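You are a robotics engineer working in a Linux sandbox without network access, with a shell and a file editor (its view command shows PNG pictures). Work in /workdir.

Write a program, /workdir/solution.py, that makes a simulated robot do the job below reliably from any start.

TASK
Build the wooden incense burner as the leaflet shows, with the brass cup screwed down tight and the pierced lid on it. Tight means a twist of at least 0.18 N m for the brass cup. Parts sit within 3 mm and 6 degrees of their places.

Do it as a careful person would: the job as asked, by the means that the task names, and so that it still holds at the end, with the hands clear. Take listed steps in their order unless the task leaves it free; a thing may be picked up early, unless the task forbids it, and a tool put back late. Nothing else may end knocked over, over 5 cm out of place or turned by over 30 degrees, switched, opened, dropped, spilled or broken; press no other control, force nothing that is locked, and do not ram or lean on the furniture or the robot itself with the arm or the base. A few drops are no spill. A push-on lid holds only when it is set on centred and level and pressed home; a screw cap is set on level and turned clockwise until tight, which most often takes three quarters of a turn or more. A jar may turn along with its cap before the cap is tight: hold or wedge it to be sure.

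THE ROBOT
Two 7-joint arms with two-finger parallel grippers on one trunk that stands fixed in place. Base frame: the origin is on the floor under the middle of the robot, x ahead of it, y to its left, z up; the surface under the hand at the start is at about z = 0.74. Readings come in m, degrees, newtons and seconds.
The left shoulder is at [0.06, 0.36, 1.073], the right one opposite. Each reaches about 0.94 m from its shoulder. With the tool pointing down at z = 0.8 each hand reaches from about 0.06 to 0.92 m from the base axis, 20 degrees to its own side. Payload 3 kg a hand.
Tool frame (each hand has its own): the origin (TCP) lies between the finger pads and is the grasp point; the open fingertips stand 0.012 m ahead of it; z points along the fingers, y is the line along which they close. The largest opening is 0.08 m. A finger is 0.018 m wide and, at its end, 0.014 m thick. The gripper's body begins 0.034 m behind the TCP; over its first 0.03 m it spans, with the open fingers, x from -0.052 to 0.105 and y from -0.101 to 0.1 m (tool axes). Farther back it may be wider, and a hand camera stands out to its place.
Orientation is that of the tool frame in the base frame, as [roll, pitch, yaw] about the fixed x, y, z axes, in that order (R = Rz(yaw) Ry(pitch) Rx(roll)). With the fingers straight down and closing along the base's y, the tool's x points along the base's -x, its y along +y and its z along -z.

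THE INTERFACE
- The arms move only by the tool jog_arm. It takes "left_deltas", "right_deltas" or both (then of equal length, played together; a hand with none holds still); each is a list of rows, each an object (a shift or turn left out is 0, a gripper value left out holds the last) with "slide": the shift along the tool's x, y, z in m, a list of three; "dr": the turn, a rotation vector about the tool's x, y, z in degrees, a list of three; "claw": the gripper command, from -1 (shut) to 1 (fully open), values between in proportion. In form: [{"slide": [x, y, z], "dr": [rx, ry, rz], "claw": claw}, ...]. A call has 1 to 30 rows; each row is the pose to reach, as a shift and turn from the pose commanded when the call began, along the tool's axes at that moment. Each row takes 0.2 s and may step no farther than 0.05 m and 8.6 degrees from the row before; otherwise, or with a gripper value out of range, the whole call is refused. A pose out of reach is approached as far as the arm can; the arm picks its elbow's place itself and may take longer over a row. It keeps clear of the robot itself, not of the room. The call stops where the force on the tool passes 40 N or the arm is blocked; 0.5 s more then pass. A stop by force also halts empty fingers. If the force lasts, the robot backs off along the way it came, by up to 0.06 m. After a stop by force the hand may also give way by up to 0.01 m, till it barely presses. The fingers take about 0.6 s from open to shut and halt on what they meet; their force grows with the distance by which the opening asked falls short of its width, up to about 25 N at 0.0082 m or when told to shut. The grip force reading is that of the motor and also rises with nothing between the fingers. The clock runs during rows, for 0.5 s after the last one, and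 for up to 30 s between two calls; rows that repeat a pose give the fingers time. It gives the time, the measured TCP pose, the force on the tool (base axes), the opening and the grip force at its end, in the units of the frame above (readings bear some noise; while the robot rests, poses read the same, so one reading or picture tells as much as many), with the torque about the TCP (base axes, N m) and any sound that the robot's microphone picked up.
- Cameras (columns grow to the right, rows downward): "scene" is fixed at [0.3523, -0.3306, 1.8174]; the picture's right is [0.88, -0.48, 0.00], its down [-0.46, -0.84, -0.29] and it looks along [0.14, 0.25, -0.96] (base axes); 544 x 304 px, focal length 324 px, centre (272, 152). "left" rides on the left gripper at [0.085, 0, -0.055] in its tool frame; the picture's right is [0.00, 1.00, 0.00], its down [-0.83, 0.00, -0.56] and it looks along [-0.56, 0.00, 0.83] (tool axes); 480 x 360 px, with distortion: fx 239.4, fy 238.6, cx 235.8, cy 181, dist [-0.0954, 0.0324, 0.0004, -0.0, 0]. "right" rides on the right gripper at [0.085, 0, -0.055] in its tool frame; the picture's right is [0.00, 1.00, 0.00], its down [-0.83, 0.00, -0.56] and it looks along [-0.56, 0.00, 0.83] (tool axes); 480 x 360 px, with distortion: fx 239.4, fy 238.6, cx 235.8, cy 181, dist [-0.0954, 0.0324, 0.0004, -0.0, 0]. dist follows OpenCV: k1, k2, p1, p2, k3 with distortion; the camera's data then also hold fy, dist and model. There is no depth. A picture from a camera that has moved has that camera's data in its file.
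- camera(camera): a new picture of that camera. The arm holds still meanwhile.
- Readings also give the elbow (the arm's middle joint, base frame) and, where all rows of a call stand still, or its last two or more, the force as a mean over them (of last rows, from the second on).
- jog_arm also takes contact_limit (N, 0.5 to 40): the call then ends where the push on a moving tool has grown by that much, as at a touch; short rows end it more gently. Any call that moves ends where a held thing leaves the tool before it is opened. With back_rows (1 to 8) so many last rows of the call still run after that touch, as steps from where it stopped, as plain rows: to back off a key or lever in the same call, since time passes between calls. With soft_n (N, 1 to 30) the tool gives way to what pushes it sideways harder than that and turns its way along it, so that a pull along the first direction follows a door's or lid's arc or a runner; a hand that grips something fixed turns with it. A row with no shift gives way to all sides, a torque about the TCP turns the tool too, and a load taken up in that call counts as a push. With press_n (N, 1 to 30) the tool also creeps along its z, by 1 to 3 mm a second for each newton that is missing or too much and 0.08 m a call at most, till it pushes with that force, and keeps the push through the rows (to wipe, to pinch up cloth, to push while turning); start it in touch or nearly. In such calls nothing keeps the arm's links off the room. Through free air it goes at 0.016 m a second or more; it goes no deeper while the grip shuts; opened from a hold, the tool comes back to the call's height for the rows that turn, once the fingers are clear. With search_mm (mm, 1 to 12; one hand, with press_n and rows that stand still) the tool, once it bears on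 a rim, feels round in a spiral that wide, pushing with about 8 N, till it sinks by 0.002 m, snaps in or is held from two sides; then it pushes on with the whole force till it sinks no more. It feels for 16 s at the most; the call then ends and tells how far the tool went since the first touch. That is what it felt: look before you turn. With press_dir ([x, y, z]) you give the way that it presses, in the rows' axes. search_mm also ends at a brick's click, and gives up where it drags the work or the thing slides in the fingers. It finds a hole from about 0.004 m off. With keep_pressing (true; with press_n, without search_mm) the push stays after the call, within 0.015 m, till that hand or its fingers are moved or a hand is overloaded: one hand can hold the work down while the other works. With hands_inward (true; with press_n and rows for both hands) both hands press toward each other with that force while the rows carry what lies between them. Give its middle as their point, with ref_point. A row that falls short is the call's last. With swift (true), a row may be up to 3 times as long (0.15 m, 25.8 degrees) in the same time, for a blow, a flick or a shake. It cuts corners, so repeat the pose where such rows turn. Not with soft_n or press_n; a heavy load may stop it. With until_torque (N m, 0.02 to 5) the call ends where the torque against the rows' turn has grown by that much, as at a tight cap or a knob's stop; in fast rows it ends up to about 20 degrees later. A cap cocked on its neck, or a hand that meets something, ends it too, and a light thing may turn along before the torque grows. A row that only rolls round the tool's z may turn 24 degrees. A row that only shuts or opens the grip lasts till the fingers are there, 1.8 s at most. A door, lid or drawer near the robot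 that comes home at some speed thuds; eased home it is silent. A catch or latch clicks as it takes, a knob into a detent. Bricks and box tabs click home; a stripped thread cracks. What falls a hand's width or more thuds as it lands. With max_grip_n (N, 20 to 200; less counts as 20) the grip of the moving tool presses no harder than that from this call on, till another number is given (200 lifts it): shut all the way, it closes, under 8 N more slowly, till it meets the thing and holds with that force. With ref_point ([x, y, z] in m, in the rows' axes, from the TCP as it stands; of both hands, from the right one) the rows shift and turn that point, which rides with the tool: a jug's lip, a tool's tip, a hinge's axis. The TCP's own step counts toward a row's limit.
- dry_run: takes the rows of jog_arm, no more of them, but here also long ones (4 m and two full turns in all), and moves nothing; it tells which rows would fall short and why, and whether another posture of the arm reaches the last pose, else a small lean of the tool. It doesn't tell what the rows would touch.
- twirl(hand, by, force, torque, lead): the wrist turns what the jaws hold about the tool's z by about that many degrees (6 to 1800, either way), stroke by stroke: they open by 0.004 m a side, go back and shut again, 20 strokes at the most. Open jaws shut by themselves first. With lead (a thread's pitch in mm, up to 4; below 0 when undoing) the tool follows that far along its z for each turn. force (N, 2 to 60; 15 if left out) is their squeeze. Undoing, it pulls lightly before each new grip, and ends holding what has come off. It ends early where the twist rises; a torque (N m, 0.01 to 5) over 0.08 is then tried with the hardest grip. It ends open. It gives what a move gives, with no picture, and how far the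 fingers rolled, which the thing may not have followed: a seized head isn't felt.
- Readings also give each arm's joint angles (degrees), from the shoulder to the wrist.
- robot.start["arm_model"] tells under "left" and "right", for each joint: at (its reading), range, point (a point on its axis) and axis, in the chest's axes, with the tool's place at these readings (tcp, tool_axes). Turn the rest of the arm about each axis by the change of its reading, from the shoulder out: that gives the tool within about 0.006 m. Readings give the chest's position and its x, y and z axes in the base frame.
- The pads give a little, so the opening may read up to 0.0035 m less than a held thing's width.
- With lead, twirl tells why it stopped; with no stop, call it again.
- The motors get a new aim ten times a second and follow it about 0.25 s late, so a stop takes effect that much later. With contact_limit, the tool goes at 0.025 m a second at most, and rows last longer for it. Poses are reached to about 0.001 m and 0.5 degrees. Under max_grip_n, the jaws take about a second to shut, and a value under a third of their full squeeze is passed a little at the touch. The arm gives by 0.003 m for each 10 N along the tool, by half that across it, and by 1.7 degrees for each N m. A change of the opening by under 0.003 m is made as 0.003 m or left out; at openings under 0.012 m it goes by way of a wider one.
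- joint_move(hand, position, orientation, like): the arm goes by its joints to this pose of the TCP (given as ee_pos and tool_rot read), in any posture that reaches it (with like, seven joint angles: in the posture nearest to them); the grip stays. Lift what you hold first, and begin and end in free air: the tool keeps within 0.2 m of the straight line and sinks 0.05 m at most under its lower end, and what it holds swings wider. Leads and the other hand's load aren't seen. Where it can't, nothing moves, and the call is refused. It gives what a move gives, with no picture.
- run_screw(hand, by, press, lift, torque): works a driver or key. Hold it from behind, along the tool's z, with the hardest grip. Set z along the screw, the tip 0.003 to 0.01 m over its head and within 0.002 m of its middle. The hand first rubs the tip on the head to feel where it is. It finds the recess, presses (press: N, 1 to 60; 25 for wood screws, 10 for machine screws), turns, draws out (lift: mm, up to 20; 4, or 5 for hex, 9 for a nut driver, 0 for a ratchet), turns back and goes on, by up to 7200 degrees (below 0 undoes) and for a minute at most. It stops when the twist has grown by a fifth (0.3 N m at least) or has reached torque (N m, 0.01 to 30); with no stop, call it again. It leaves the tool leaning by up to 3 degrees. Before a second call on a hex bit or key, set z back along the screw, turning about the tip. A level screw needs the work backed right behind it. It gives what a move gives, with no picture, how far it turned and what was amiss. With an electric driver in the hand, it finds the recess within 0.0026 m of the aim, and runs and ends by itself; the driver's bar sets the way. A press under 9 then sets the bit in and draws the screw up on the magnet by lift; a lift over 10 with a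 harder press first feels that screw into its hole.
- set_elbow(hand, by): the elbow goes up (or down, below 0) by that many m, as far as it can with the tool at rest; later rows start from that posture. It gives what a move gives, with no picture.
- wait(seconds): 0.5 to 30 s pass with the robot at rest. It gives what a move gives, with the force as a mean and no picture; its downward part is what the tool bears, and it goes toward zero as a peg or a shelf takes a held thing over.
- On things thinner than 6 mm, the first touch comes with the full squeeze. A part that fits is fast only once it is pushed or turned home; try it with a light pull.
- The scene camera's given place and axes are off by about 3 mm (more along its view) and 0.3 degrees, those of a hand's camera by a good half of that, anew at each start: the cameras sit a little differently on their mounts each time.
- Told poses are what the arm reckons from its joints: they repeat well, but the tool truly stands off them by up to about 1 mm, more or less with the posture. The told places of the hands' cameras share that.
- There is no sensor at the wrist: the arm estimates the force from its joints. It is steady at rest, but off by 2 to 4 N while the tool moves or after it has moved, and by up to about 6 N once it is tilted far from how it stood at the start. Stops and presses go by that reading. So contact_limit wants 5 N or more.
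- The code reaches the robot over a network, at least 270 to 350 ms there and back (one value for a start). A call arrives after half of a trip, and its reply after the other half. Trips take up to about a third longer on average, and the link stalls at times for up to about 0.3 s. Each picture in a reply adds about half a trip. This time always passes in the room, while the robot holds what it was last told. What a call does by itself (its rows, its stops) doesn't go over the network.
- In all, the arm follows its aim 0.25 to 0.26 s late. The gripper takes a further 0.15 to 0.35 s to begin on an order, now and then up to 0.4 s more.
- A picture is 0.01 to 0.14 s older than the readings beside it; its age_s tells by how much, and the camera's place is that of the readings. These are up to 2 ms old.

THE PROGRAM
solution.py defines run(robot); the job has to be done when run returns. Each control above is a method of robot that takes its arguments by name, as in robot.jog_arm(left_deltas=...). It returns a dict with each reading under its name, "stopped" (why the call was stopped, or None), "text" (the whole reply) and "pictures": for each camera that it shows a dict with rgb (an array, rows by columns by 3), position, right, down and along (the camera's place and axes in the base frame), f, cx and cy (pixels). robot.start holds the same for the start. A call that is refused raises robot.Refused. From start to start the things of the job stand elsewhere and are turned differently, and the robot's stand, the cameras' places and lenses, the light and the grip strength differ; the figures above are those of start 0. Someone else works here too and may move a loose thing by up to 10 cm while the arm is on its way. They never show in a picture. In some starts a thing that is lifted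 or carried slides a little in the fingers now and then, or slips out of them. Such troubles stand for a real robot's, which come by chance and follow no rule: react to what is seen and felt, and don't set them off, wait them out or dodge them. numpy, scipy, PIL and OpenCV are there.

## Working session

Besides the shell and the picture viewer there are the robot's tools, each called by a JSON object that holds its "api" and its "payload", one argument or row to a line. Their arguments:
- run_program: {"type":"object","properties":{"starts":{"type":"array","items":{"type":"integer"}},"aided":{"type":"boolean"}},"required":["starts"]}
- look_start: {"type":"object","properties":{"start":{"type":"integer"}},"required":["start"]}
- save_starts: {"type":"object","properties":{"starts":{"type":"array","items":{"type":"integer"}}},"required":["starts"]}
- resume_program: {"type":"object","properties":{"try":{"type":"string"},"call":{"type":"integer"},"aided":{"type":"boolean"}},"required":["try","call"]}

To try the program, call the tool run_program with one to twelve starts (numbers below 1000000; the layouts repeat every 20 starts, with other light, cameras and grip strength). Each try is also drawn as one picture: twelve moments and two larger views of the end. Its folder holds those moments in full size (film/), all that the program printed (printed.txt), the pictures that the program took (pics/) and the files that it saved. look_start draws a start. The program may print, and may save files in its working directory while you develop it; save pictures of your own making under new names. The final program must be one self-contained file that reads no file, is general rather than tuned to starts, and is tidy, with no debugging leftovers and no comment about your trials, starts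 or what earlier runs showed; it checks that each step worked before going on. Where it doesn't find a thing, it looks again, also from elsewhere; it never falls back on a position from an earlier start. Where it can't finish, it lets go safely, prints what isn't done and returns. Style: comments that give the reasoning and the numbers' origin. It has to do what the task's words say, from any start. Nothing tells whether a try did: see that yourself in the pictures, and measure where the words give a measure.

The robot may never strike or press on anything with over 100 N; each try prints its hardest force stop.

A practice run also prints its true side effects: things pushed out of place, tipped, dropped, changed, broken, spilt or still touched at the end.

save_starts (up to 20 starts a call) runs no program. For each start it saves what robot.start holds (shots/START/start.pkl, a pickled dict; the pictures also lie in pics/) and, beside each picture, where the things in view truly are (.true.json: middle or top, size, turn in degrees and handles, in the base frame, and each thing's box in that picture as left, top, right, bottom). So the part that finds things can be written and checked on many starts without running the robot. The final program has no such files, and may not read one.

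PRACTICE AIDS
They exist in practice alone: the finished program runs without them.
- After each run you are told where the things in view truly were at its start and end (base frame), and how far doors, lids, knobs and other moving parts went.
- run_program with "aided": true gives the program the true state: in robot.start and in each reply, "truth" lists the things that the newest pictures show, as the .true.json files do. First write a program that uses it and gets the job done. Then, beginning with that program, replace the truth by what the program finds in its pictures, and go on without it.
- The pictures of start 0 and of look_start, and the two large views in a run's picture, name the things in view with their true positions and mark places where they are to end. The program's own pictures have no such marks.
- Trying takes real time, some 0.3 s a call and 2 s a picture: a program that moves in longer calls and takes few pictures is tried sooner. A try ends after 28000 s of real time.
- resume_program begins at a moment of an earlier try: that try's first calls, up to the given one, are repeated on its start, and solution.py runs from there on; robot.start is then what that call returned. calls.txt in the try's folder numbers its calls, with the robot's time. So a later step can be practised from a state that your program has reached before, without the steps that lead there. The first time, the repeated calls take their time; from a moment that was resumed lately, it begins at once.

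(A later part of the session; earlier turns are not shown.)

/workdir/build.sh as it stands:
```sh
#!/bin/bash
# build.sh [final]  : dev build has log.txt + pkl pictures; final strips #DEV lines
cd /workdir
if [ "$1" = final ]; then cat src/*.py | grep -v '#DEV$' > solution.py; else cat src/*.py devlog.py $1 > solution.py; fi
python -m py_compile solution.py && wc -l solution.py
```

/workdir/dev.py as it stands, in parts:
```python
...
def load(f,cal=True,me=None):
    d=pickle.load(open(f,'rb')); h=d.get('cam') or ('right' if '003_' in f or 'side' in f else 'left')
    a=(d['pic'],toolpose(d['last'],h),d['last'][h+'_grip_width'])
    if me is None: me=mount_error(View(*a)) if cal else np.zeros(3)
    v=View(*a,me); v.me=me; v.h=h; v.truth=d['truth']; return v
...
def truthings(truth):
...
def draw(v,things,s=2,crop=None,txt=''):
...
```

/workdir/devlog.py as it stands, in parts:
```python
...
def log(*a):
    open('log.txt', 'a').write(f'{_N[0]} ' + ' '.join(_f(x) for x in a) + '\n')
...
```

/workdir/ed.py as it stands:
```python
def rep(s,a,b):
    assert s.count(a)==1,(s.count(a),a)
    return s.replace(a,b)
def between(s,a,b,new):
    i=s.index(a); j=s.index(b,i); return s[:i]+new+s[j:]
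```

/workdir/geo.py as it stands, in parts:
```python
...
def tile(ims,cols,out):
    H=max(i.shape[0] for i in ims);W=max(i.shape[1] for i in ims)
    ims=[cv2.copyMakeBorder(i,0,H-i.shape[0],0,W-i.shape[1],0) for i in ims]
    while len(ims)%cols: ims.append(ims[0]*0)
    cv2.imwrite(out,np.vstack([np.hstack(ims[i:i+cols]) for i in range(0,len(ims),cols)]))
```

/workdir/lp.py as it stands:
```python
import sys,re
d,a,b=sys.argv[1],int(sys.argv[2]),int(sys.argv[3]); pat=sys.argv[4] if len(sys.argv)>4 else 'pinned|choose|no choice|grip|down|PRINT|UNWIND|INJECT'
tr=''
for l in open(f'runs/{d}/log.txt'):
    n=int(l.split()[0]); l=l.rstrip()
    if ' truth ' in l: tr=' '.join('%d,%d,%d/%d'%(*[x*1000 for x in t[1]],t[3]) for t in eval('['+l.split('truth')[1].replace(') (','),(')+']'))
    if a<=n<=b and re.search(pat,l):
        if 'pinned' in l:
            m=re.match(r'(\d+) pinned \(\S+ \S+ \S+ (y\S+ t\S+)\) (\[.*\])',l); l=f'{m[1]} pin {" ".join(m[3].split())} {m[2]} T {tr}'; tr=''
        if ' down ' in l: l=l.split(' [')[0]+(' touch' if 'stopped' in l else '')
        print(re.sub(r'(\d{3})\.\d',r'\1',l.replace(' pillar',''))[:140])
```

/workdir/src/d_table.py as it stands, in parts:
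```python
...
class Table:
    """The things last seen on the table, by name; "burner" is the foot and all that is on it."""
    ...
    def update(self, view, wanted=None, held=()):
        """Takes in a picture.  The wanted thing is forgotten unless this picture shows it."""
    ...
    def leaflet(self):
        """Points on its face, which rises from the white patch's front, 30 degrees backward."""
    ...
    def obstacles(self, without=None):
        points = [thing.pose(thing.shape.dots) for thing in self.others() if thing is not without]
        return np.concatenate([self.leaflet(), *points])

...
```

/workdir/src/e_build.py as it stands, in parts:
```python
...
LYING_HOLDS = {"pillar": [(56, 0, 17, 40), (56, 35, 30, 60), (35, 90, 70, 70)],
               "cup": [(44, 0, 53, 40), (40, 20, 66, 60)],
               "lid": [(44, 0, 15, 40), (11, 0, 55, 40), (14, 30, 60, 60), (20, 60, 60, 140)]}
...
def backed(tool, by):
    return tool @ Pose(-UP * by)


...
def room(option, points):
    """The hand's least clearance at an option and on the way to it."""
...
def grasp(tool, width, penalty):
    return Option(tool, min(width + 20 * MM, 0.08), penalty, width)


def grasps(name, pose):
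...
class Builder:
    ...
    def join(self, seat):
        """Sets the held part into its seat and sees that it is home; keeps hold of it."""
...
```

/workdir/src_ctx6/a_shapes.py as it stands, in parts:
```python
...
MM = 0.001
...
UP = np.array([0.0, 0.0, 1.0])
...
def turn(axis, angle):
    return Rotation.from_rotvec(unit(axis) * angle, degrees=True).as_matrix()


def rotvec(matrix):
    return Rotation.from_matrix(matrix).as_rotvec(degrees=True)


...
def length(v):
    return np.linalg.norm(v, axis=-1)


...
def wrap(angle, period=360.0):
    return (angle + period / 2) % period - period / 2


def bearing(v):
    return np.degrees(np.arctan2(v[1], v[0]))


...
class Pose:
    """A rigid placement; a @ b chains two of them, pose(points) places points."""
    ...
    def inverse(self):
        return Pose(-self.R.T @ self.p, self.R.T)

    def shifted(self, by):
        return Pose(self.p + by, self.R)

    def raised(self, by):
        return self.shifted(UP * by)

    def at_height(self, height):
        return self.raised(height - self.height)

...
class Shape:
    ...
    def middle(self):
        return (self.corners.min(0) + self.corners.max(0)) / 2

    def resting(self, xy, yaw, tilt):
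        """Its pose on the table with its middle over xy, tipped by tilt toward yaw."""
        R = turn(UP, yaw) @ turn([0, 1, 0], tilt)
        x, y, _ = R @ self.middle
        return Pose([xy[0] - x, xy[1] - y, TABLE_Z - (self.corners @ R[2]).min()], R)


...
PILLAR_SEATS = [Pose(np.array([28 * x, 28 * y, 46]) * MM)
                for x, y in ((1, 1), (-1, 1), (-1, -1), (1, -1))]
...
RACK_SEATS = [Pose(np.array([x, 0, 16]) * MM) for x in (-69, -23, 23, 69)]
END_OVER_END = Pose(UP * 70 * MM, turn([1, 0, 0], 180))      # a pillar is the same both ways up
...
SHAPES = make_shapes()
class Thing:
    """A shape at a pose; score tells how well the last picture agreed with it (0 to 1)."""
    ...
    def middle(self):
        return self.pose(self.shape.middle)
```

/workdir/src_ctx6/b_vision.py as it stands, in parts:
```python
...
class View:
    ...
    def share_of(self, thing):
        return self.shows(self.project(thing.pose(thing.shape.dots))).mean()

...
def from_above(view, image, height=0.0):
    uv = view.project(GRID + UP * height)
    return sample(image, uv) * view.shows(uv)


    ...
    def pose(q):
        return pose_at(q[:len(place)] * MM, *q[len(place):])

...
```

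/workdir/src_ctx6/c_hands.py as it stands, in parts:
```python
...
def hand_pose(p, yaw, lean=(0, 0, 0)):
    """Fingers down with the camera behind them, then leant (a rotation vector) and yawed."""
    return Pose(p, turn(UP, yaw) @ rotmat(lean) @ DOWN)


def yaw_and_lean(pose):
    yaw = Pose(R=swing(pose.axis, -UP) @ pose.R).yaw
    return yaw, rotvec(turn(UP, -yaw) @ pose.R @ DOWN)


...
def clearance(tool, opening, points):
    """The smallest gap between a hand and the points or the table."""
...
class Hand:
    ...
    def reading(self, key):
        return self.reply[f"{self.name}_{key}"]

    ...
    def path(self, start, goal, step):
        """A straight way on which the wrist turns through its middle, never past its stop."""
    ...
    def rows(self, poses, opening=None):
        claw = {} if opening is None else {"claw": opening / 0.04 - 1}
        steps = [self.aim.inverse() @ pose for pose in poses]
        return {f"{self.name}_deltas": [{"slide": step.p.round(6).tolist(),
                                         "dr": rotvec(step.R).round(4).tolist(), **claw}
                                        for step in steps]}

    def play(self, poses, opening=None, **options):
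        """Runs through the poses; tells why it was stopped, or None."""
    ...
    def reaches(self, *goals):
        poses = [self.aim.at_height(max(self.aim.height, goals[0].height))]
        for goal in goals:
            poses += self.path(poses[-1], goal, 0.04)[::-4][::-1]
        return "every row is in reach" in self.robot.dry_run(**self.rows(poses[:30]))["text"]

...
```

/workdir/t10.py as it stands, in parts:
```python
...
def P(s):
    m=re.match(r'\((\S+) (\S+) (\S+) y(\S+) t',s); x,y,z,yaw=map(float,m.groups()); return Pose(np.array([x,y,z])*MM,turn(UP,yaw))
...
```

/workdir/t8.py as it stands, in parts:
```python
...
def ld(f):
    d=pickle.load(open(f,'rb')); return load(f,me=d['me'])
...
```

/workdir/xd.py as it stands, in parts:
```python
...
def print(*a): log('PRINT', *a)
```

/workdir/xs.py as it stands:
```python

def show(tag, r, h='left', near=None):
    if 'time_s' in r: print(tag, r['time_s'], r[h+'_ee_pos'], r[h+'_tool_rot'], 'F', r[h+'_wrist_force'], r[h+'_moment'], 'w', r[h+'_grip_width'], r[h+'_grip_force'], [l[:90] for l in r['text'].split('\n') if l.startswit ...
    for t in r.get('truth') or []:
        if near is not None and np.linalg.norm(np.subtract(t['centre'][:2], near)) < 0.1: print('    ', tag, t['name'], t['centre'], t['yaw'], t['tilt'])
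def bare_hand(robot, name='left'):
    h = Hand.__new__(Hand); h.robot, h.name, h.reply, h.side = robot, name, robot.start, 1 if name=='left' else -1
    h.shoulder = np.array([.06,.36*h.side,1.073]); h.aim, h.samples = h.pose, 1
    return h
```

```bash
cd /workdir && grep -n ' table ' runs/057_start4/log.txt | grep -o '^[0-9]*:[0-9]* \|rack([^)]*)s[0-9.]*\| rack \|racked.*' | tr '\n' ' ' | sed 's/ [0-9]*:/\n/g' | awk '$1>440 && $1<530' | cut -c1-80; cat t8.py | head -40; for c in "7 180" "7 504" "7 591" "7 647" "1 155" "13 261" "13 722" "14 228"; do set -- $c; echo == $c; python lp.py 057_start$1 $(($2-10)) $2 'pinned|choose|grip|close|PRINT|>>' | cut -c1-110 | tail -4; done
```

```text
442   rack  racked []
444   rack  racked []
446   rack  racked []
448   rack  racked []
452   rack  racked []
454   rack  racked []
456   rack  racked []
458   rack  racked []
460   rack  racked []
462   rack  racked []
464   rack  racked []
466   rack  racked []
484   rack  racked []
490   rack  racked []
492   rack  racked []
494   rack  racked []
496   rack  racked []
498   rack  racked []
500   rack  racked []
502   rack  racked []
504   rack  racked []
506   rack  racked []
508   rack  racked []
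510   rack  racked []
521   rack  racked []
524   rack  racked []
526   rack  racked []
528   rack  racked []
from dev import *
def ld(f):
    d=pickle.load(open(f,'rb')); return load(f,me=d['me'])
def burner(n):
    sh=SHAPES['foot']
    for s in PILLAR_SEATS: sh=sh+SHAPES['pillar'].placed(s)
    for m in ['crown','cup','lid'][:n]: sh=sh+SHAPES[m].placed(SEATS[m])
    return sh
if __name__=='__main__':
  ims=[]
  for f in('131r','133r'):
    v=ld(f'runs/014_start21/{f}.pkl'); print(v.me*1000)
    B=Thing(burner(1),Pose([.652,.0585,.74],turn(UP,19.3))); h=measure_held(v,SHAPES['cup'],Pose([0,0,.044],DOWN),[B]); B=measure(v,B,MEASURED,[h],WIDE)
    ims.append(draw(v,[h,B],2))
  tile(ims,2,'v/a.png')
== 7 180
173 close (401 -94.3 748 y-133 t90.0)s0.56
176 grip 0.0157 (-15.6 -0.4 -4.2 y-171 t45.0)
178 choose right -11.5 -39 (390 100 796 y60.0 t135) 253
180 PRINT Setback: the right hand didn't get through (out of reach).
== 7 504
497 pin [371 -32.9 750. ] y-149 t88.8 T 371,-33,749/90 395,28,748/90
498 choose right 3.8 -60 (389 -22.2 756 y30.7 t135) 57
502 close (402 -15.5 748 y-150 t90.0)s0.57
504 PRINT Setback: the right hand didn't get through (stopped in row 5 (right hand): the force on the tool cha
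== 7 591
584 close (401 -49.0 748 y-150 t90.0)s0.55
587 grip 0.0157 (-15.2 0.1 -4.3 y-187 t44.9)
589 choose right -13.7 -37 (390 60.0 796 y60.0 t135) 250
591 PRINT Setback: the right hand didn't get through (out of reach).
== 7 647
639 pin [471 -10.9 748] y-185 t89.4 T 471,-11,749/90 391,30,748/90
640 choose right 15.0 88 (450 -9.1 756 y-185 t135) 16
645 close (505 -13.1 748 y-184 t90.0)s0.63
647 PRINT Setback: the right hand didn't get through (stopped in row 6 (right hand): the force on the tool cha
== 1 155
148 close (480 8.2 748 y-209 t90.0)s0.62
151 grip 0.0158 (-15.6 0.1 -4.5 y-172 t45.0)
153 choose left -15.3 28 (470 -20.0 795 y-60.0 t135) 216
155 PRINT Setback: the left hand didn't get through (out of reach).
== 13 261
254 close (606 299 748 y-178 t90.0)s0.55
257 grip 0.016 (-15.9 0.1 -4.5 y-175 t45.1)
259 choose left -12.6 47 (630 340 795 y0.0 t134) 217
261 PRINT Setback: the left hand didn't get through (out of reach).
== 13 722
715 close (641 -382 748 y-190 t90.0)s0.66
718 grip 0.016 (-15.1 0.4 -5.0 y-183 t44.9)
720 choose right -14.3 -43 (670 -380 795 y0.0 t135) 232
722 PRINT Setback: the right hand didn't get through (out of reach).
== 14 228
221 close (441 -29.8 748 y-242 t90.0)s0.57
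224 grip 0.016 (-14.9 -0.0 -4.4 y-185 t44.9)
226 choose left -15.7 34 (430 -60.0 796 y-60.0 t135) 245
228 PRINT Setback: the left hand didn't get through (out of reach).
```

```bash
cd /workdir && cat dev.py | head -50; grep -n 'rack(' runs/057_start4/log.txt | grep -o '^[0-9]*:[0-9]* \|rack([^)]*)s[0-9.]*' | tail -4; cat > t32.py <<'E'
from t10 import *
ims=[]
for a in sys.argv[1:]:
    d,n=a.split(':'); v=ld(glob.glob(f'runs/{d}/{int(n):03d}?.pkl')[0]); ims.append(draw(v,[],1,txt=a))
tile(ims,3,'v/a.png')
E
python t32.py 057_start4:510 057_start4:516 057_start7:502 057_start7:645 057_start11:493 057_start19:129
```

```text
import glob,pickle,json,os,time,sys
exec(''.join(open(f).read() for f in sorted(glob.glob('/workdir/src/*.py'))))
from geo import tile
log=lambda *a:None
def toolpose(l,h): return Pose(l[h+'_ee_pos'],Rotation.from_euler('xyz',l[h+'_tool_rot'],degrees=True).as_matrix())
def load(f,cal=True,me=None):
    d=pickle.load(open(f,'rb')); h=d.get('cam') or ('right' if '003_' in f or 'side' in f else 'left')
    a=(d['pic'],toolpose(d['last'],h),d['last'][h+'_grip_width'])
    if me is None: me=mount_error(View(*a)) if cal else np.zeros(3)
    v=View(*a,me); v.me=me; v.h=h; v.truth=d['truth']; return v
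def loadstart(s,h,cal=True):
    d=pickle.load(open(f'shots/{s}/start.pkl','rb'))
    if h=='scene': v=View(d['pictures'][h])
    else:
        a=(d['pictures'][h],toolpose(d,h),d[h+'_grip_width'])
        me=mount_error(View(*a)) if cal else np.zeros(3)
        v=View(*a,me); v.me=me
    v.truth=json.load(open(f'shots/{s}/pics/000_{h}.true.json'))['things']; return v
def truthings(truth):
    o=[]
    for t in truth:
        n=t['name'].split()[-1]
        if n in SHAPES and t['tilt']<5:
            th=Thing(SHAPES['bare rack' if n=='rack' else n],Pose(np.array(t['centre'])-UP*t['size'][2]/2,turn(UP,t['yaw']))); th.name=n
            if abs(th.pose.height)<0.0012: th.pose=th.pose.at_height(0)
            o.append(th)
    return o
def draw(v,things,s=2,crop=None,txt=''):
    im=(255*(v.rgb[:,:,::-1]/255)**0.7).astype(np.uint8); im=cv2.resize(im,None,fx=s,fy=s,interpolation=cv2.INTER_CUBIC)
    for i,t in enumerate(things):
        p,n=v.outline(t,[o for o in things if o is not t],2.0)
        for u in v.project(p): cv2.circle(im,tuple(int(x) for x in ((u+.5)*s-.5).round()),0 if s<3 else 1,[(255,255,0),(255,0,255),(0,255,255)][i%3],-1)
    cs,_=cv2.findContours(cv2.resize(1-v.free,None,fx=s,fy=s),0,1); cv2.drawContours(im,cs,-1,(0,0,255),1)
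    if crop:
        c=(v.project(things[0].middle)*s).astype(int); c=np.clip(c,crop,np.array(im.shape[1::-1])-crop); im=im[c[1]-crop:c[1]+crop,c[0]-crop:c[0]+crop]
    im=np.ascontiguousarray(im[::-1,::-1] if v.tool is not None else im); cv2.putText(im,txt,(4,14),0,0.45,(255,255,255))
    return im
np.set_printoptions(precision=2,suppress=True,linewidth=160)
125:261 
rack(542.9 271.9 738.8 y-261.5 t0.1)s0.95
128:268 
rack(902.3 -484.6 740.2 y63.4 t0.0)s0.99
```

View /workdir/v/a.png

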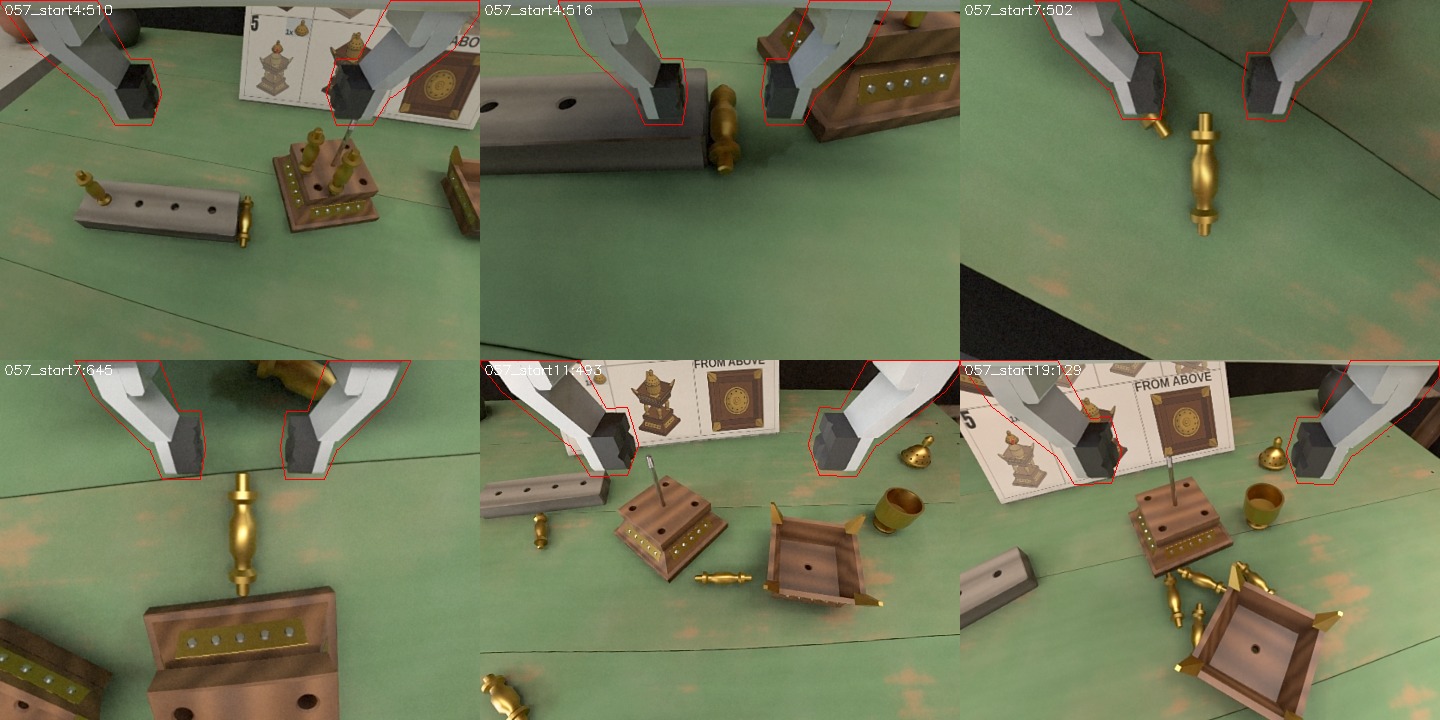

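```bash
cd /workdir && cat > t33.py <<'E'
from t10 import *
F=lambda d,n:ld(glob.glob(f'runs/{d}/{int(n):03d}?.pkl')[0])
v=F('057_start4',268); th=Thing(SHAPES['rack'],Pose([.9023,-.4846,.7402],turn(UP,63.4))); print('share',v.share_of(th),length(th.middle-v.pose.p))
tile([draw(v,[th],1)],1,'v/a.png')
# far jumps of things in all logs
import collections
C=collections.Counter()
for f in sorted(glob.glob('runs/0[345]*/log.txt')):
    last={}
    for l in open(f):
        if ' table ' not in l: continue
        for n,p,s in re.findall(r'(rack|burner)(\([^)]*\))s(\S+)',l):
            p=P(p).p
            if n in last and length(p-last[n])>.015: print(f[5:-8],l.split()[0],n,(last[n][:2]/MM).round(),(p[:2]/MM).round(),s)
            last[n]=p
# room at 11:493
T=Table(); T.tumbled={'pillar'}
for n in sorted(int(f[-8:-5]) for f in glob.glob('runs/057_start11/???[lr].pkl')):
    if n<=493:
        v=F('057_start11',n); T.white |= from_above(v, v.white) > 0.5; T.paint |= from_above(v, v.paint) > 0.5
T.update(v); print({k:t.middle.round(3) for k,t in T.things.items()}); L=T.leaflet(); print('leaflet',L[L[:,2]<.741][:,:2].min(0),L[L[:,2]<.741][:,:2].max(0))
T.things.pop('pillar',None); pose=SHAPES['pillar'].resting([.566,-.025],88,90); pts=T.obstacles()
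print(sorted([(round(room(o,pts)/MM,1),round(clearance(o.tool,o.opening,pts)/MM,1),int(o.width/MM),int(yaw_and_lean(o.tool)[0]),int(yaw_and_lean(o.tool)[1][1])) for o in grasps('pillar',pose)])[::-1][:6])
E
python t33.py | sed 's/np.float64//g'
```

```text
share 0.3980891719745223 0.9557120761264042
032_start47 72 burner [530.  43.] [514.  71.] 0.60
034_start45 73 burner [519.  32.] [488.  20.] 0.68
035_start100 123 rack [520. 162.] [535. 186.] 0.66
035_start100 146 rack [535. 186.] [523. 166.] 0.73
035_start106 16 rack [643. 357.] [641. 334.] 0.75
035_start107 189 rack [675. 275.] [414. 703.] 0.66
035_start107 193 rack [414. 703.] [676. 275.] 0.75
035_start108 15 rack [624. 117.] [610.  93.] 0.87
036_start103 9 rack [673. 236.] [667. 186.] 0.91
036_start108 5 rack [624. 117.] [610.  94.] 0.81
036_start109 84 rack [564. 269.] [566. 285.] 0.88
036_start109 157 rack [566. 286.] [ 126. -172.] 0.55
036_start109 160 rack [ 126. -172.] [564. 286.] 0.64
037_start109 45 rack [564. 268.] [549. 302.] 0.86
038_start114 18 rack [621. 276.] [617. 256.] 0.76
038_start130 5 rack [755. 124.] [601. 118.] 0.51
049_start141 131 burner [652.  58.] [662.  70.] 0.86
049_start149 117 burner [382. -58.] [353. -50.] 0.82
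049_start155 148 rack [465. 103.] [454. 130.] 0.72
049_start155 204 rack [454. 130.] [464. 105.] 0.75
051_start200 117 rack [520. 163.] [535. 186.] 0.65
051_start200 142 rack [535. 186.] [524. 168.] 0.69
054_start210 7 rack [764. 109.] [608. 123.] 0.70
054_start211 9 rack [722. 252.] [720. 268.] 0.76
054_start214 18 rack [621. 277.] [616. 256.] 0.70
057_start12 248 rack [660. 285.] [818. 710.] 0.78
057_start12 293 rack [818. 710.] [659. 285.] 0.79
057_start13 102 burner [625. -10.] [593.  73.] 0.92
057_start4 268 rack [543. 272.] [ 902. -485.] 0.99
057_start7 57 burner [534.  43.] [560. -17.] 0.88
057_start8 18 rack [624. 115.] [610.  93.] 0.78
057_start8 69 rack [610.  92.] [624. 116.] 0.80
057_start8 71 rack [624. 116.] [610.  92.] 0.84
{'burner': array([0.65, 0.05, 0.81]), 'crown': array([ 0.57, -0.13,  0.77]), 'rack': array([0.73, 0.26, 0.75]), 'cup': array([ 0.65, -0.28,  0.77]), 'lid': array([ 0.8 , -0.4 ,  0.77]), 'pillar': array([0.65, 0.24, 0.75])}
leaflet [ 0.15 -0.2 ] [0.95 0.5 ]
[((-1.7), (-1.7), 30, -127, 0), ((-7.6), (-7.6), 70, -1, 0), ((-7.6), (-7.6), 70, -2, 0), ((-7.6), (-7.6), 70, -2, 0), ((-7.6), (-7.6), 70, -2, 0), ((-7.6), (-7.6), 70, -182, 0)]
```

View /workdir/v/a.png

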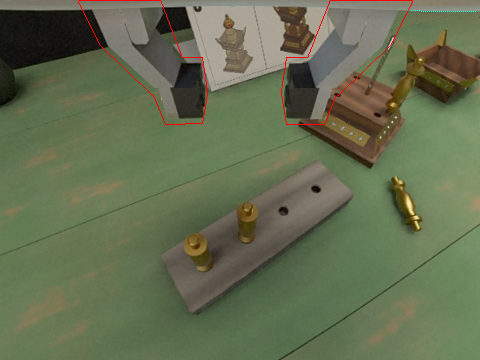

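```bash
cd /workdir && nproc && cat > t34.py <<'E'
from t10 import *
from multiprocessing import Pool
def layout(s):
    o={}
    for h in ('scene','left','right'):
        for t in truthings(json.load(open(f'shots/{s}/pics/000_{h}.true.json'))['things']): o[t.name]=t
    return o
SETS={'now':LYING_HOLDS['pillar'],'belly':LYING_HOLDS['pillar']+[(35,0,16,50),(35,35,30,60)],'belly+50':LYING_HOLDS['pillar']+[(35,0,16,50),(35,35,30,60),(56,18,23,50),(35,18,22,50)]}
def one(s):
    o=layout(s)
    if not {'foot','rack'}<=set(o): return []
    rng=np.random.default_rng(s); out=[]
    while len(out)<25:
        k=rng.integers(0,4); foot=o['foot'].pose; rack=o['rack'].pose
        seated=sorted(PILLAR_SEATS,key=lambda h:-length((foot@h).p[:2]-[.06,.36]))[:k]; rk=sorted(RACK_SEATS,key=lambda h:length((rack@h).p-foot.p))
        fixed=[o['foot'],o['rack']]+[Thing(SHAPES['pillar'],foot@h) for h in seated]; racked=[Thing(SHAPES['pillar'],rack@h) for h in rk[k+1:]]
        loose=[o[n] for n in ('crown','cup','lid') if n in o]
        D=lambda L:np.concatenate([t.pose(t.shape.dots) for t in L])
        a=(rack@rk[k]).p-[.04,0,0]; xy=(a+(foot.p-a)*rng.uniform())[:2]+rng.normal(0,.05,2); yaw=rng.uniform(0,360)
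        def hit(pose):
            d=pose(SHAPES['pillar'].dots)
            for n,h in (('foot',(58,58)),('rack',(100,30)),('crown',(42,42)),('cup',(19,19)),('lid',(25,25))):
                if n in o and (abs(o[n].pose.inverse()(d)[:,:2])<np.array(h)*MM).all(1).any(): return True
        pose=SHAPES['pillar'].resting(xy,yaw,90)
        if hit(pose): continue
        u=turn(UP,yaw+90)[:,0]*MM
        for _ in range(int(rng.exponential(25))):
            if hit(pose.shifted(u)): break
            pose=pose.shifted(u)
        r=[]
        for name,holds in SETS.items():
            LYING_HOLDS['pillar']=holds; G=[g for g in grasps('pillar',pose)]
            ok=lambda g:any(abs(wrap(yaw_and_lean(g.tool)[0]-bearing(g.tool.p-[.06,.36*sd,0])+45*sd))<135 and length(g.tool.p[:2]-[.06,.36*sd])<.76 for sd in (1,-1))
            G=[g for g in G if ok(g)]
            for L in (fixed+racked+loose,fixed+loose,fixed):
                p=D(L); r.append(not any(room(g,p)>0 for g in G))
        out.append(r)
    return out
if __name__=='__main__':
    R=np.array(sum(Pool(4).map(one,range(20)),[])); print(len(R)); print(dict(zip(SETS,R.sum(0).reshape(-1,3).tolist())))
E
time python t34.py
cat > t35.py <<'E'
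from t10 import *
for d in sorted(glob.glob('runs/05[47]_start*'))[::2]:
    T=Table(); out=[]
    for l in open(d+'/log.txt'):
        if ' table ' in l:
            v=ld(glob.glob(f'{d}/{int(l.split()[0]):03d}?.pkl')[0]); T.white |= from_above(v, v.white) > 0.5; T.paint |= from_above(v, v.paint) > 0.5
    L=T.leaflet(); L=L[L[:,2]<.741]; print(d[9:],' '.join('%d'%(100*L[abs(L[:,1]-y)<.003,0].min(initial=.99)) for y in np.arange(-.5,.51,.05)))
E
python t35.py
```

```text
2
450
{'now': [22, 19, 14], 'belly': [21, 19, 14], 'belly+50': [20, 18, 13]}
start205 99 99 99 99 99 99 99 99 99 73 73 74 75 75 76 76 77 99 99 99 99
start210 99 99 99 99 99 85 78 77 77 76 76 75 74 74 99 99 99 99 99 99 99
start212 99 99 99 99 99 99 92 87 99 78 78 78 78 78 77 77 77 77 91 15 99
start214 99 99 99 99 88 80 80 81 82 82 83 83 84 99 99 99 99 99 99 99 99
start216 99 99 99 99 99 99 89 99 76 76 76 76 75 75 75 75 99 99 99 99 99
start218 99 99 99 99 99 99 99 84 72 72 72 73 73 73 73 73 99 99 99 99 99
start1 99 99 99 99 99 89 86 99 77 76 77 89 77 78 78 78 79 99 99 99 99
start12 99 99 99 99 99 99 91 87 99 78 78 78 78 77 77 77 77 76 99 99 99
start14 99 99 99 99 81 81 81 82 82 83 85 84 84 99 99 99 99 99 99 99 99
start19 99 99 99 84 79 79 78 78 77 77 77 76 85 99 99 99 99 16 15 99 99
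start7 99 99 99 99 99 82 81 81 81 81 82 82 82 82 99 99 99 99 99 15 15
real	2m37.230s
user	4m44.707s
sys	0m0.150s
```

```bash
cd /workdir && python - <<'E'
from ed import *
s=open('t34.py').read()
s=between(s,"        r=[]\n","    return out","""        p=D(fixed+racked+loose); G=grasps('pillar',pose)
        ok=lambda g:any(abs(wrap(yaw_and_lean(g.tool)[0]-bearing(g.tool.p-[.06,.36*sd,0])+45*sd))<135 and length(g.tool.p[:2]-[.06,.36*sd])<.76 for sd in (1,-1))
        out.append(None if any(ok(g) and room(g,p)>0 for g in G) else (pose.p,pose.R,p))
""")
s=s[:s.index("    R=np.array(sum")]+"""    R=[r for r in sum(Pool(2).map(one,range(20)),[]) if r]; print(len(R)); pickle.dump(R,open(sys.argv[1],'wb')); ims=[]
    for p,Rm,pts in R:
        pose=Pose(p,Rm); c=pose(SHAPES['pillar'].middle); im=np.zeros((200,200,3),np.uint8); im[0]=im[:,0]=80
        for Q,col in ((pts,(200,200,200)),(pose(SHAPES['pillar'].dots),(0,220,255))):
            for q in Q: cv2.circle(im,(int(100-(q[1]-c[1])*750),int(100-(q[0]-c[0])*750)),0,col)
        ims.append(im)
    tile(ims,6,'v/a.png')
"""
open('t36.py','w').write(s)
E
time python t36.py hem.pkl
```

```text
22
real	0m19.587s
user	0m34.705s
sys	0m0.097s
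```

View /workdir/v/a.png

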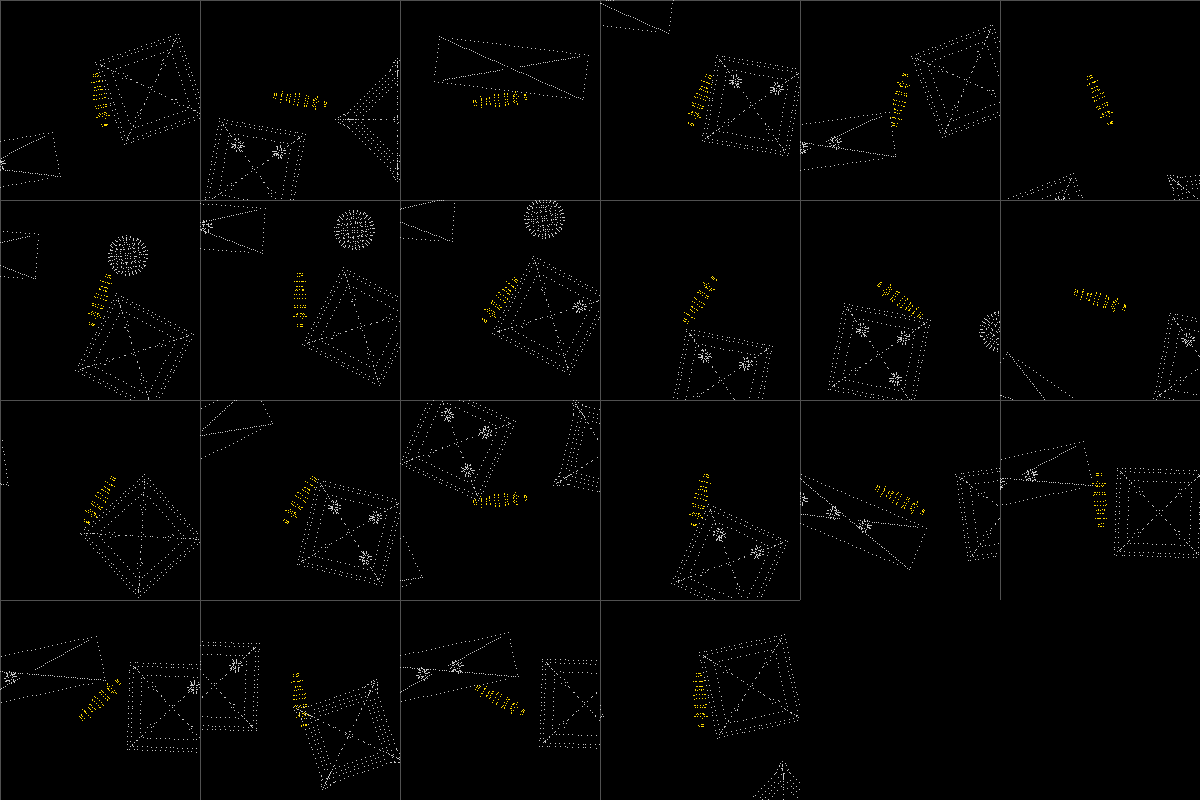

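```bash
cd /workdir && cat > t37.py <<'E'
from t10 import *
from multiprocessing import Pool
R=pickle.load(open('hem.pkl','rb'))
ok=lambda g:any(abs(wrap(yaw_and_lean(g.tool)[0]-bearing(g.tool.p-[.06,.36*sd,0])+45*sd))<135 and length(g.tool.p[:2]-[.06,.36*sd])<.80 for sd in (1,-1))
def opts(pose,holds,leans,offs):
    body=pose(SHAPES['pillar'].dots)
    for end in (pose,pose@END_OVER_END):
        yaw=bearing(end.axis)
        for along,angle,span,_ in holds:
            for skew in {-angle,angle}:
                for about in (0,180):
                    for lean in leans:
                        for off in offs:
                            y=yaw+skew+about; t=hand_pose(end(UP*along*MM)+turn(UP,y)[:,0]*off*MM,y,(0,lean,0))
                            t=t.at_height(max(t.height,abs(t.R[2])@[9,0,12]*MM+1.3*MM)); g=grasp(t,span*MM,0)
                            if ok(g) and clearance(t,g.opening,body)>MM: yield g
H=LYING_HOLDS['pillar']; L=(0,-25,25,-45,45)
def one(r):
    pose=Pose(r[0],r[1])
    return [max([room(g,r[2]) for g in opts(pose,*a)],default=-.099)/MM for a in ((H,L,(0,)),(H[2:],L,(-4,4)),(H[:2],L,(-4,4)),([(65,0,8,0),(65,35,15,0)],L,(0,)),(H,(-12,12,-35,35),(0,)),(H[2:],(-12,12,-35,35),(-4,4)),([(35,80,70,0)],L,(0,)))]
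if __name__=='__main__':
    A=np.array(Pool(2).map(one,R)); print(A.round(0).astype(int).T); print((A>0).sum(0),(A.max(1)>0).sum())
E
python t37.py
```

```text
[[ -5  -5   0  -4  -1 -99  -7  -4  -3   1  -1   1  -5  -1  -1   1  -4  -2  -3  -6   0  -4]
 [ -4  -5  -1  -4  -3 -99  -6  -1  -4  -1  -6   1  -4   1   1  -3  -5  -2  -1  -7  -5  -3]
 [ -3  -3   1  -5   1   1  -5  -2  -3   1   1   1  -6  -2   1   1  -3  -4  -3  -6   1  -5]
 [ -4   0  -1  -6  -2   1  -5  -4  -6   1   1   1  -4   0  -5   1  -5  -4  -1  -7   1  -5]
 [ -5  -2   0  -4   1 -99  -5  -2  -3   1  -1   1  -5  -4  -2   1  -4  -2  -2  -6   1  -5]
 [ -2  -5   0  -4  -3 -99  -6   0  -5   1  -6   1  -4   0   0  -3  -5  -2  -2 -10  -5  -2]
 [ -6   1   1   0  -4 -99  -6   1  -1   1  -5   1  -2   0   1   1  -4   1   0  -6  -7  -1]]
[3 3 9 8 5 4 9] 13
```

```bash
cd /workdir && f(){ awk -v a=$2 -v b=$3 '$1>=a && $1<=b' runs/$1/log.txt | grep -v ' truth \| hyp ' | sed -E 's/(crown|cup|lid|rack)\([^)]*\)s[0-9.]+ //g; s/racked.*//; s/([0-9]{3})\.[0-9]/\1/g' | cut -c1-130; }; f 057_start7 38 57; echo; f 057_start13 84 102; echo; f 032_start47 62 72; echo; f 034_start45 60 73
```

```text
38 table pillar burner(533 43.1 739 y2.7 t0.1)s0.86 crown lid cup pillar(445 29.5 747 y-198 t90.0)s0.54 
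38 pinned (444 29.7 748 y-198 t88.9) [411  40.9 749] (444 29.7 748 y-198 t90.0)s0.00
39   >> dry_run left hand would fall short: row 8, 9, 10 (row 8: joint 7 at its end (1 is at the shoulder); short by 0.001 m and 3
40 choose left 40.4 68 (431 34.2 753 y-18.7 t0.0) 20
44 close pillar (446 30.1 748 y-198 t90.0)s0.59
47 grip pillar 0.0157 (-13.8 0.2 4.7 y-180 t89.8)
48 no choice left 0
49 choose left 2.7 28 (510 260 753 y-30.0 t0.3) 108
52 down (510 260 753 y-30.2 t0.3) [-0.2, -1.9, 1.4] stopped in row 16 (left hand): the force on the tool changed by as much as was
57 table pillar burner(560 -17.1 740 y2.2 t0.3)s0.88 crown lid cup pillar(461 287 748 y-30.0 t90.0)s0.52 

85 table pillar burner crown rack cup pillar(637 -336 740 y-5.4 t0.0)s0.79 
87 table pillar burner crown rack lid cup pillar(637 -337 739 y10.8 t0.0)s0.83 
87 pinned (637 -337 740 y-12.7 t0.4) [ 637 -336  775] (637 -337 740 y-12.7 t0.0)s0.00
88 choose right -19.8 -30 (637 -337 796 y17.3 t0.0) 54
92 close pillar (638 -336 740 y-12.7 t0.0)s0.79
95 grip pillar 0.016 (0.1 -0.4 56.1 y29.9 t0.1)
97   >> jog_arm heard: thud stopped in row 7 (right hand): the held thing left the tool; the commanded pose is now the measured on
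97 PRINT Setback: the part slipped out of the fingers.
100 table None burner crown lid cup pillar(491 -29.7 747 y-64.5 t90.0)s0.58 
102 table pillar burner(593 73.1 738 y-18.2 t0.2)s0.92 rack lid cup pillar(521 -92.5 747 y-244 t90.0)s0.59 

63 close pillar (667 206 756 y82.4 t0.0)s0.67
66 grip pillar 0.0159 (-0.4 -0.0 55.0 y-124 t0.3)
68 choose left -3.5 -35 (557 73.1 840 y-109 t0.5) 6
69   >> jog_arm heard: thud
69 INJECT 4 (568 103 950 y-94.7 t0.1)
69 PRINT Setback: the part slipped out of the fingers.
72 table None rack crown burner(513 71.1 739 y3.7 t0.4)s0.60 lid cup pillar(539 1.1 748 y-169 t90.0)s0.46 
72 no choice left 82 0

61 table rack crown burner(519 32.2 740 y-28.0 t0.4)s0.85 
64 close pillar (650 193 756 y85.7 t0.0)s0.72
67 grip pillar 0.0159 (-0.0 0.4 55.9 y-125 t0.2)
69 choose left -5.2 32 (531 -5.8 842 y-50.5 t0.3) 6
70   >> jog_arm heard: thud, thud
70 INJECT 1 (557 79.8 951 y-45.6 t0.3)
70 PRINT Setback: the part slipped out of the fingers.
71   >> jog_arm heard: thud
73 table None rack crown burner(488 20.0 739 y-41.7 t0.4)s0.68 pillar(358 -83.8 748 y-24.8 t90.0)s0.58 
```

```bash
cd /workdir && cat > /tmp/p.py <<'E'

def run(robot):
    h = bare_hand(robot); show('start', robot.start); print(robot.start['left_joint angles'], yaw_and_lean(h.pose))
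    goal = hand_pose([.43, -.06, h.pose.p[2]], -60, (0, -45, 0)); poses = h.path(h.aim, goal, 0.03); print(len(poses))
    for part in (poses[:20], poses[20:]):
        h.play(part); m = part[-1].inverse() @ h.pose; print((m.p / MM).round(1), rotvec(m.R).round(1), h.reading('joint angles'), h.reply['time_s'], [l[:200] for l in h.reply['text'].split('\n') if not l.startswith(('left_', 'right_', 'chest', 'time'))])
        r = robot.wait(seconds=1); h.reply = r; m = part[-1].inverse() @ h.pose; print('later', (m.p / MM).round(1), rotvec(m.R).round(1))
E
./build.sh "xs.py /tmp/p.py"; grep -n dry runs/057_start14/calls.txt | awk '$1+0>215 && $1+0<235'; tail -1 runs/057_start14/calls.txt
```

```text
1869 solution.py
217:217 451.4 s dry_run
226:226 469.5 s dry_run
231:231 481.4 s dry_run
232:232 481.8 s dry_run
233:233 482.3 s dry_run
761 1561.2 s camera
```

{"api": "resume_program", "payload": {
  "try": "057_start14",
  "call": 225
}}

```text
start 14: the program crashed; ended at 474 s after 2 calls; force stops 0; side effects: burner pillar is still touched; burner pillar was dropped, not set down; picture: runs/058_start14/film.png
truly, at the start (base frame, m): burner foot middle [0.618, 0.013, 0.806], turned -13.0 degrees; brass pillar middle [0.633, 0.323, 0.791], turned -103.0 degrees; brass pillar middle [0.622, 0.279, 0.791], turned -103.0 degrees; brass pillar middle [0.611, 0.234, 0.791], turned -103.0 degrees; brass pillar middle [0.601, 0.189, 0.791], turned -103.0 degrees; burner crown middle [0.63, -0.197, 0.77], turned -117.0 degrees; pierced lid middle [0.622, -0.329, 0.766], turned 6.0 degrees; brass cup middle [0.61, -0.415, 0.766], turned 11.0 degrees; pillar rack middle [0.617, 0.256, 0.753], turned -103.0 degrees; leaflet middle [0.902, -0.094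, 0.873], turned -96.0 degrees; clay pot middle [0.94, -0.52, 0.786], turned -90.0 degrees
truly, at the end (base frame, m): burner foot middle [0.621, 0.013, 0.806], turned -14.0 degrees; brass pillar middle [0.633, 0.323, 0.791], turned -103.0 degrees; brass pillar middle [0.622, 0.279, 0.791], turned -103.0 degrees; brass pillar middle [0.611, 0.234, 0.791], turned -103.0 degrees; brass pillar middle [0.434, -0.067, 0.93], turned 105.0 degrees; burner crown middle [0.63, -0.197, 0.77], turned -117.0 degrees; pierced lid middle [0.622, -0.329, 0.766], turned 6.0 degrees; brass cup middle [0.61, -0.415, 0.766], turned 11.0 degrees; pillar rack middle [0.617, 0.256, 0.753], turned -103.0 degrees
0 start 468.1 [0.4579, -0.061, 0.9507] [-179.9, -45.1, 117.3] F [1.2, -1.2, -4.4] [0.31, 0.1, 0.12] w 0.016 24.8 []
0 [41.1, 43.8, 13.3, 72.0, -15.7, 110.0, -7.3] (np.float64(-62.65847635902331), array([-7.84400556e-02,  4.51000187e+01, -2.16067609e-15]))
0 12
0 [-0.7  0.  -0.2] [-0.2  0.  -0.2] [-17.9, 29.3, 74.4, 145.0, 39.0, -25.8, -60.1] 471.8 ["left joints allow a turn about the tool's z of: [250.0, -200.0]"]
0 later [-0.7 -0.1  0.2] [-0.2  0.1 -0.2]
Traceback (most recent call last):
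  File "solution.py", line 1868, in run
    h.play(part); m = part[-1].inverse() @ h.pose; print((m.p / MM).round(1), rotvec(m.R).round(1), h.reading('joint angles'), h.reply['time_s'], [l[:200] for l in h.reply['text'].split('\n') if not l.startswith(('left_', 'right_', 'chest', 'time'))])
    ~~~~~~^^^^^^
  File "solution.py", line 836, in play
    self.follow_aim(bool(stopped) or "press_n" in options)
                         ^^^^^^^
UnboundLocalError: cannot access local variable 'stopped' where it is not associated with a value
```

```bash
cd /workdir && cat > /tmp/p.py <<'E'

def run(robot):
    h = bare_hand(robot); print(robot.start.get('arm_model', {}).get('left', {}).get('range'))
    tool = hand_pose([.43, -.06, .796], -60, (0, -45, 0))
    print(h.reaches(tool.at_height(h.pose.height), backed(tool, .07), tool))
    for goal, step in ((tool.at_height(h.pose.height), .03), (tool.raised(.03), .04), (tool.raised(.03), .04)):
        poses = h.path(h.aim, goal, step); print(robot.dry_run(**h.rows(poses))['text'][:300])
        h.play(poses); m = goal.inverse() @ h.pose; print(((h.pose.p - goal.p) / MM).round(1), rotvec(m.R).round(1), h.reading('joint angles'), h.reply['time_s'], [l[:200] for l in h.reply['text'].split('\n') if not l.startswith(('left_', 'right_', 'chest', 'time'))])
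E
./build.sh "xs.py /tmp/p.py"; python -c "
import pickle;print(pickle.load(open('/workdir/shots/0/start.pkl','rb'))['arm_model']['left']['range'])"; sed -n 225,236p runs/057_start14/calls.txt | tr '\n' ';'; awk '$1>=226 && $1<=236' runs/057_start14/log.txt | cut -c1-220
```

```text
1870 solution.py
[[-164.0, 164.0], [-99.0, 99.0], [-164.0, 164.0], [6.0, 174.0], [-164.0, 164.0], [-33.0, 179.0], [-209.0, 119.0]]
225 468.1 s jog_arm;226 469.5 s dry_run;227 473.7 s jog_arm;228 476.1 s jog_arm;229 477.2 s jog_arm;230 480.0 s jog_arm;231 481.4 s dry_run;232 481.8 s dry_run;233 482.3 s dry_run;234 483.9 s jog_arm;235 485.6 s jog_arm;236 489.6 s jog_arm;226 choose left -15.7 34 (430.0 -60.0 796.4 y-60.0 t135.1) 245
228 PRINT Setback: the left hand didn't get through (out of reach).
231   >> dry_run left hand would fall short: row 3, 4 (row 3: joint 6 at its end (1 is at the shoulder); short by 0.055 m and 0.0 degrees; another posture of the arm r
232   >> dry_run left hand would fall short: row 3, 4 (row 3: joint 6 at its end (1 is at the shoulder); short by 0.058 m and 0.0 degrees; another posture of the arm r
233 choose left -14.3 36 (470.0 -140.0 796.4 y-60.0 t135.1) 239
236 down (470.1 -139.9 796.6 y-60.3 t134.9) [0.3, 1.7, 3.2] None
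```

{"api": "resume_program", "payload": {
  "try": "057_start14",
  "call": 225
}}

```text
start 14: the program ran to its end; ended at 475 s after 7 calls; force stops 0; side effects: burner pillar was dropped, not set down; picture: runs/059_start14/film.png
truly, at the start (base frame, m): burner foot middle [0.618, 0.013, 0.806], turned -13.0 degrees; brass pillar middle [0.633, 0.323, 0.791], turned -103.0 degrees; brass pillar middle [0.622, 0.279, 0.791], turned -103.0 degrees; brass pillar middle [0.611, 0.234, 0.791], turned -103.0 degrees; brass pillar middle [0.601, 0.189, 0.791], turned -103.0 degrees; burner crown middle [0.63, -0.197, 0.77], turned -117.0 degrees; pierced lid middle [0.622, -0.329, 0.766], turned 6.0 degrees; brass cup middle [0.61, -0.415, 0.766], turned 11.0 degrees; pillar rack middle [0.617, 0.256, 0.753], turned -103.0 degrees; leaflet middle [0.902, -0.094, 0.873], turned -96.0 degrees; clay pot middle [0.94, -0.52, 0.786], turned -90.0 degrees
truly, at the end (base frame, m): burner foot middle [0.621, 0.013, 0.806], turned -14.0 degrees; brass pillar middle [0.633, 0.323, 0.791], turned -103.0 degrees; brass pillar middle [0.622, 0.279, 0.791], turned -103.0 degrees; brass pillar middle [0.611, 0.234, 0.791], turned -103.0 degrees; brass pillar middle [0.491, -0.036, 0.749], turned -150.0 degrees; burner crown middle [0.63, -0.197, 0.77], turned -117.0 degrees; pierced lid middle [0.622, -0.329, 0.766], turned 6.0 degrees; brass cup middle [0.61, -0.415, 0.766], turned 11.0 degrees; pillar rack middle [0.617, 0.256, 0.753], turned -103.0 degrees
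0 [[-164.0, 164.0], [-99.0, 99.0], [-164.0, 164.0], [6.0, 174.0], [-164.0, 164.0], [-33.0, 179.0], [-209.0, 119.0]]
0 True
0 every row is in reach
0 [ 0.9  0.6 -0.5] [-0.1  0.2 -0.1] [10.0, 24.8, 35.7, 146.8, -2.8, -29.8, -19.4] 471.9 ["left joints allow a turn about the tool's z of: [220.0, -180.0]"]
0 left hand would fall short: row 1, 2 (row 1: joint 6 at its end (1 is at the shoulder); short by 0.011 m and 0.0 degrees; another posture of the arm reaches the last pose)
0 [ 0.5 -0.5 47.6] [0.1 0.1 0.1] [11.0, 29.8, 35.2, 145.5, -0.1, -32.9, -24.0] 473.5 ['left hand out of reach, approached as far as the arm can: row 1 (row 1: joint 6 at its end (1 is at the shoulder); short by 0.011 m and 0.0 degrees)', "left joints allow a turn about the tool's z of: [200.0, -150.0]"]
0 left hand would fall short: row 1, 2 (row 1: joint 6 at its end (1 is at the shoulder); short by 0.021 m and 0.0 degrees; another posture of the arm reaches the last pose)
0 [ 0.4 -0.4 44.8] [-0.1  0.2 -0.1] [11.3, 30.3, 34.9, 145.4, 0.1, -33.1, -24.1] 475.0 ['left hand out of reach, approached as far as the arm can: row 1 (row 1: joint 6 at its end (1 is at the shoulder); short by 0.021 m and 0.0 degrees)', "left joints allow a turn about the tool's z of: [200.0, -150.0]"]
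```

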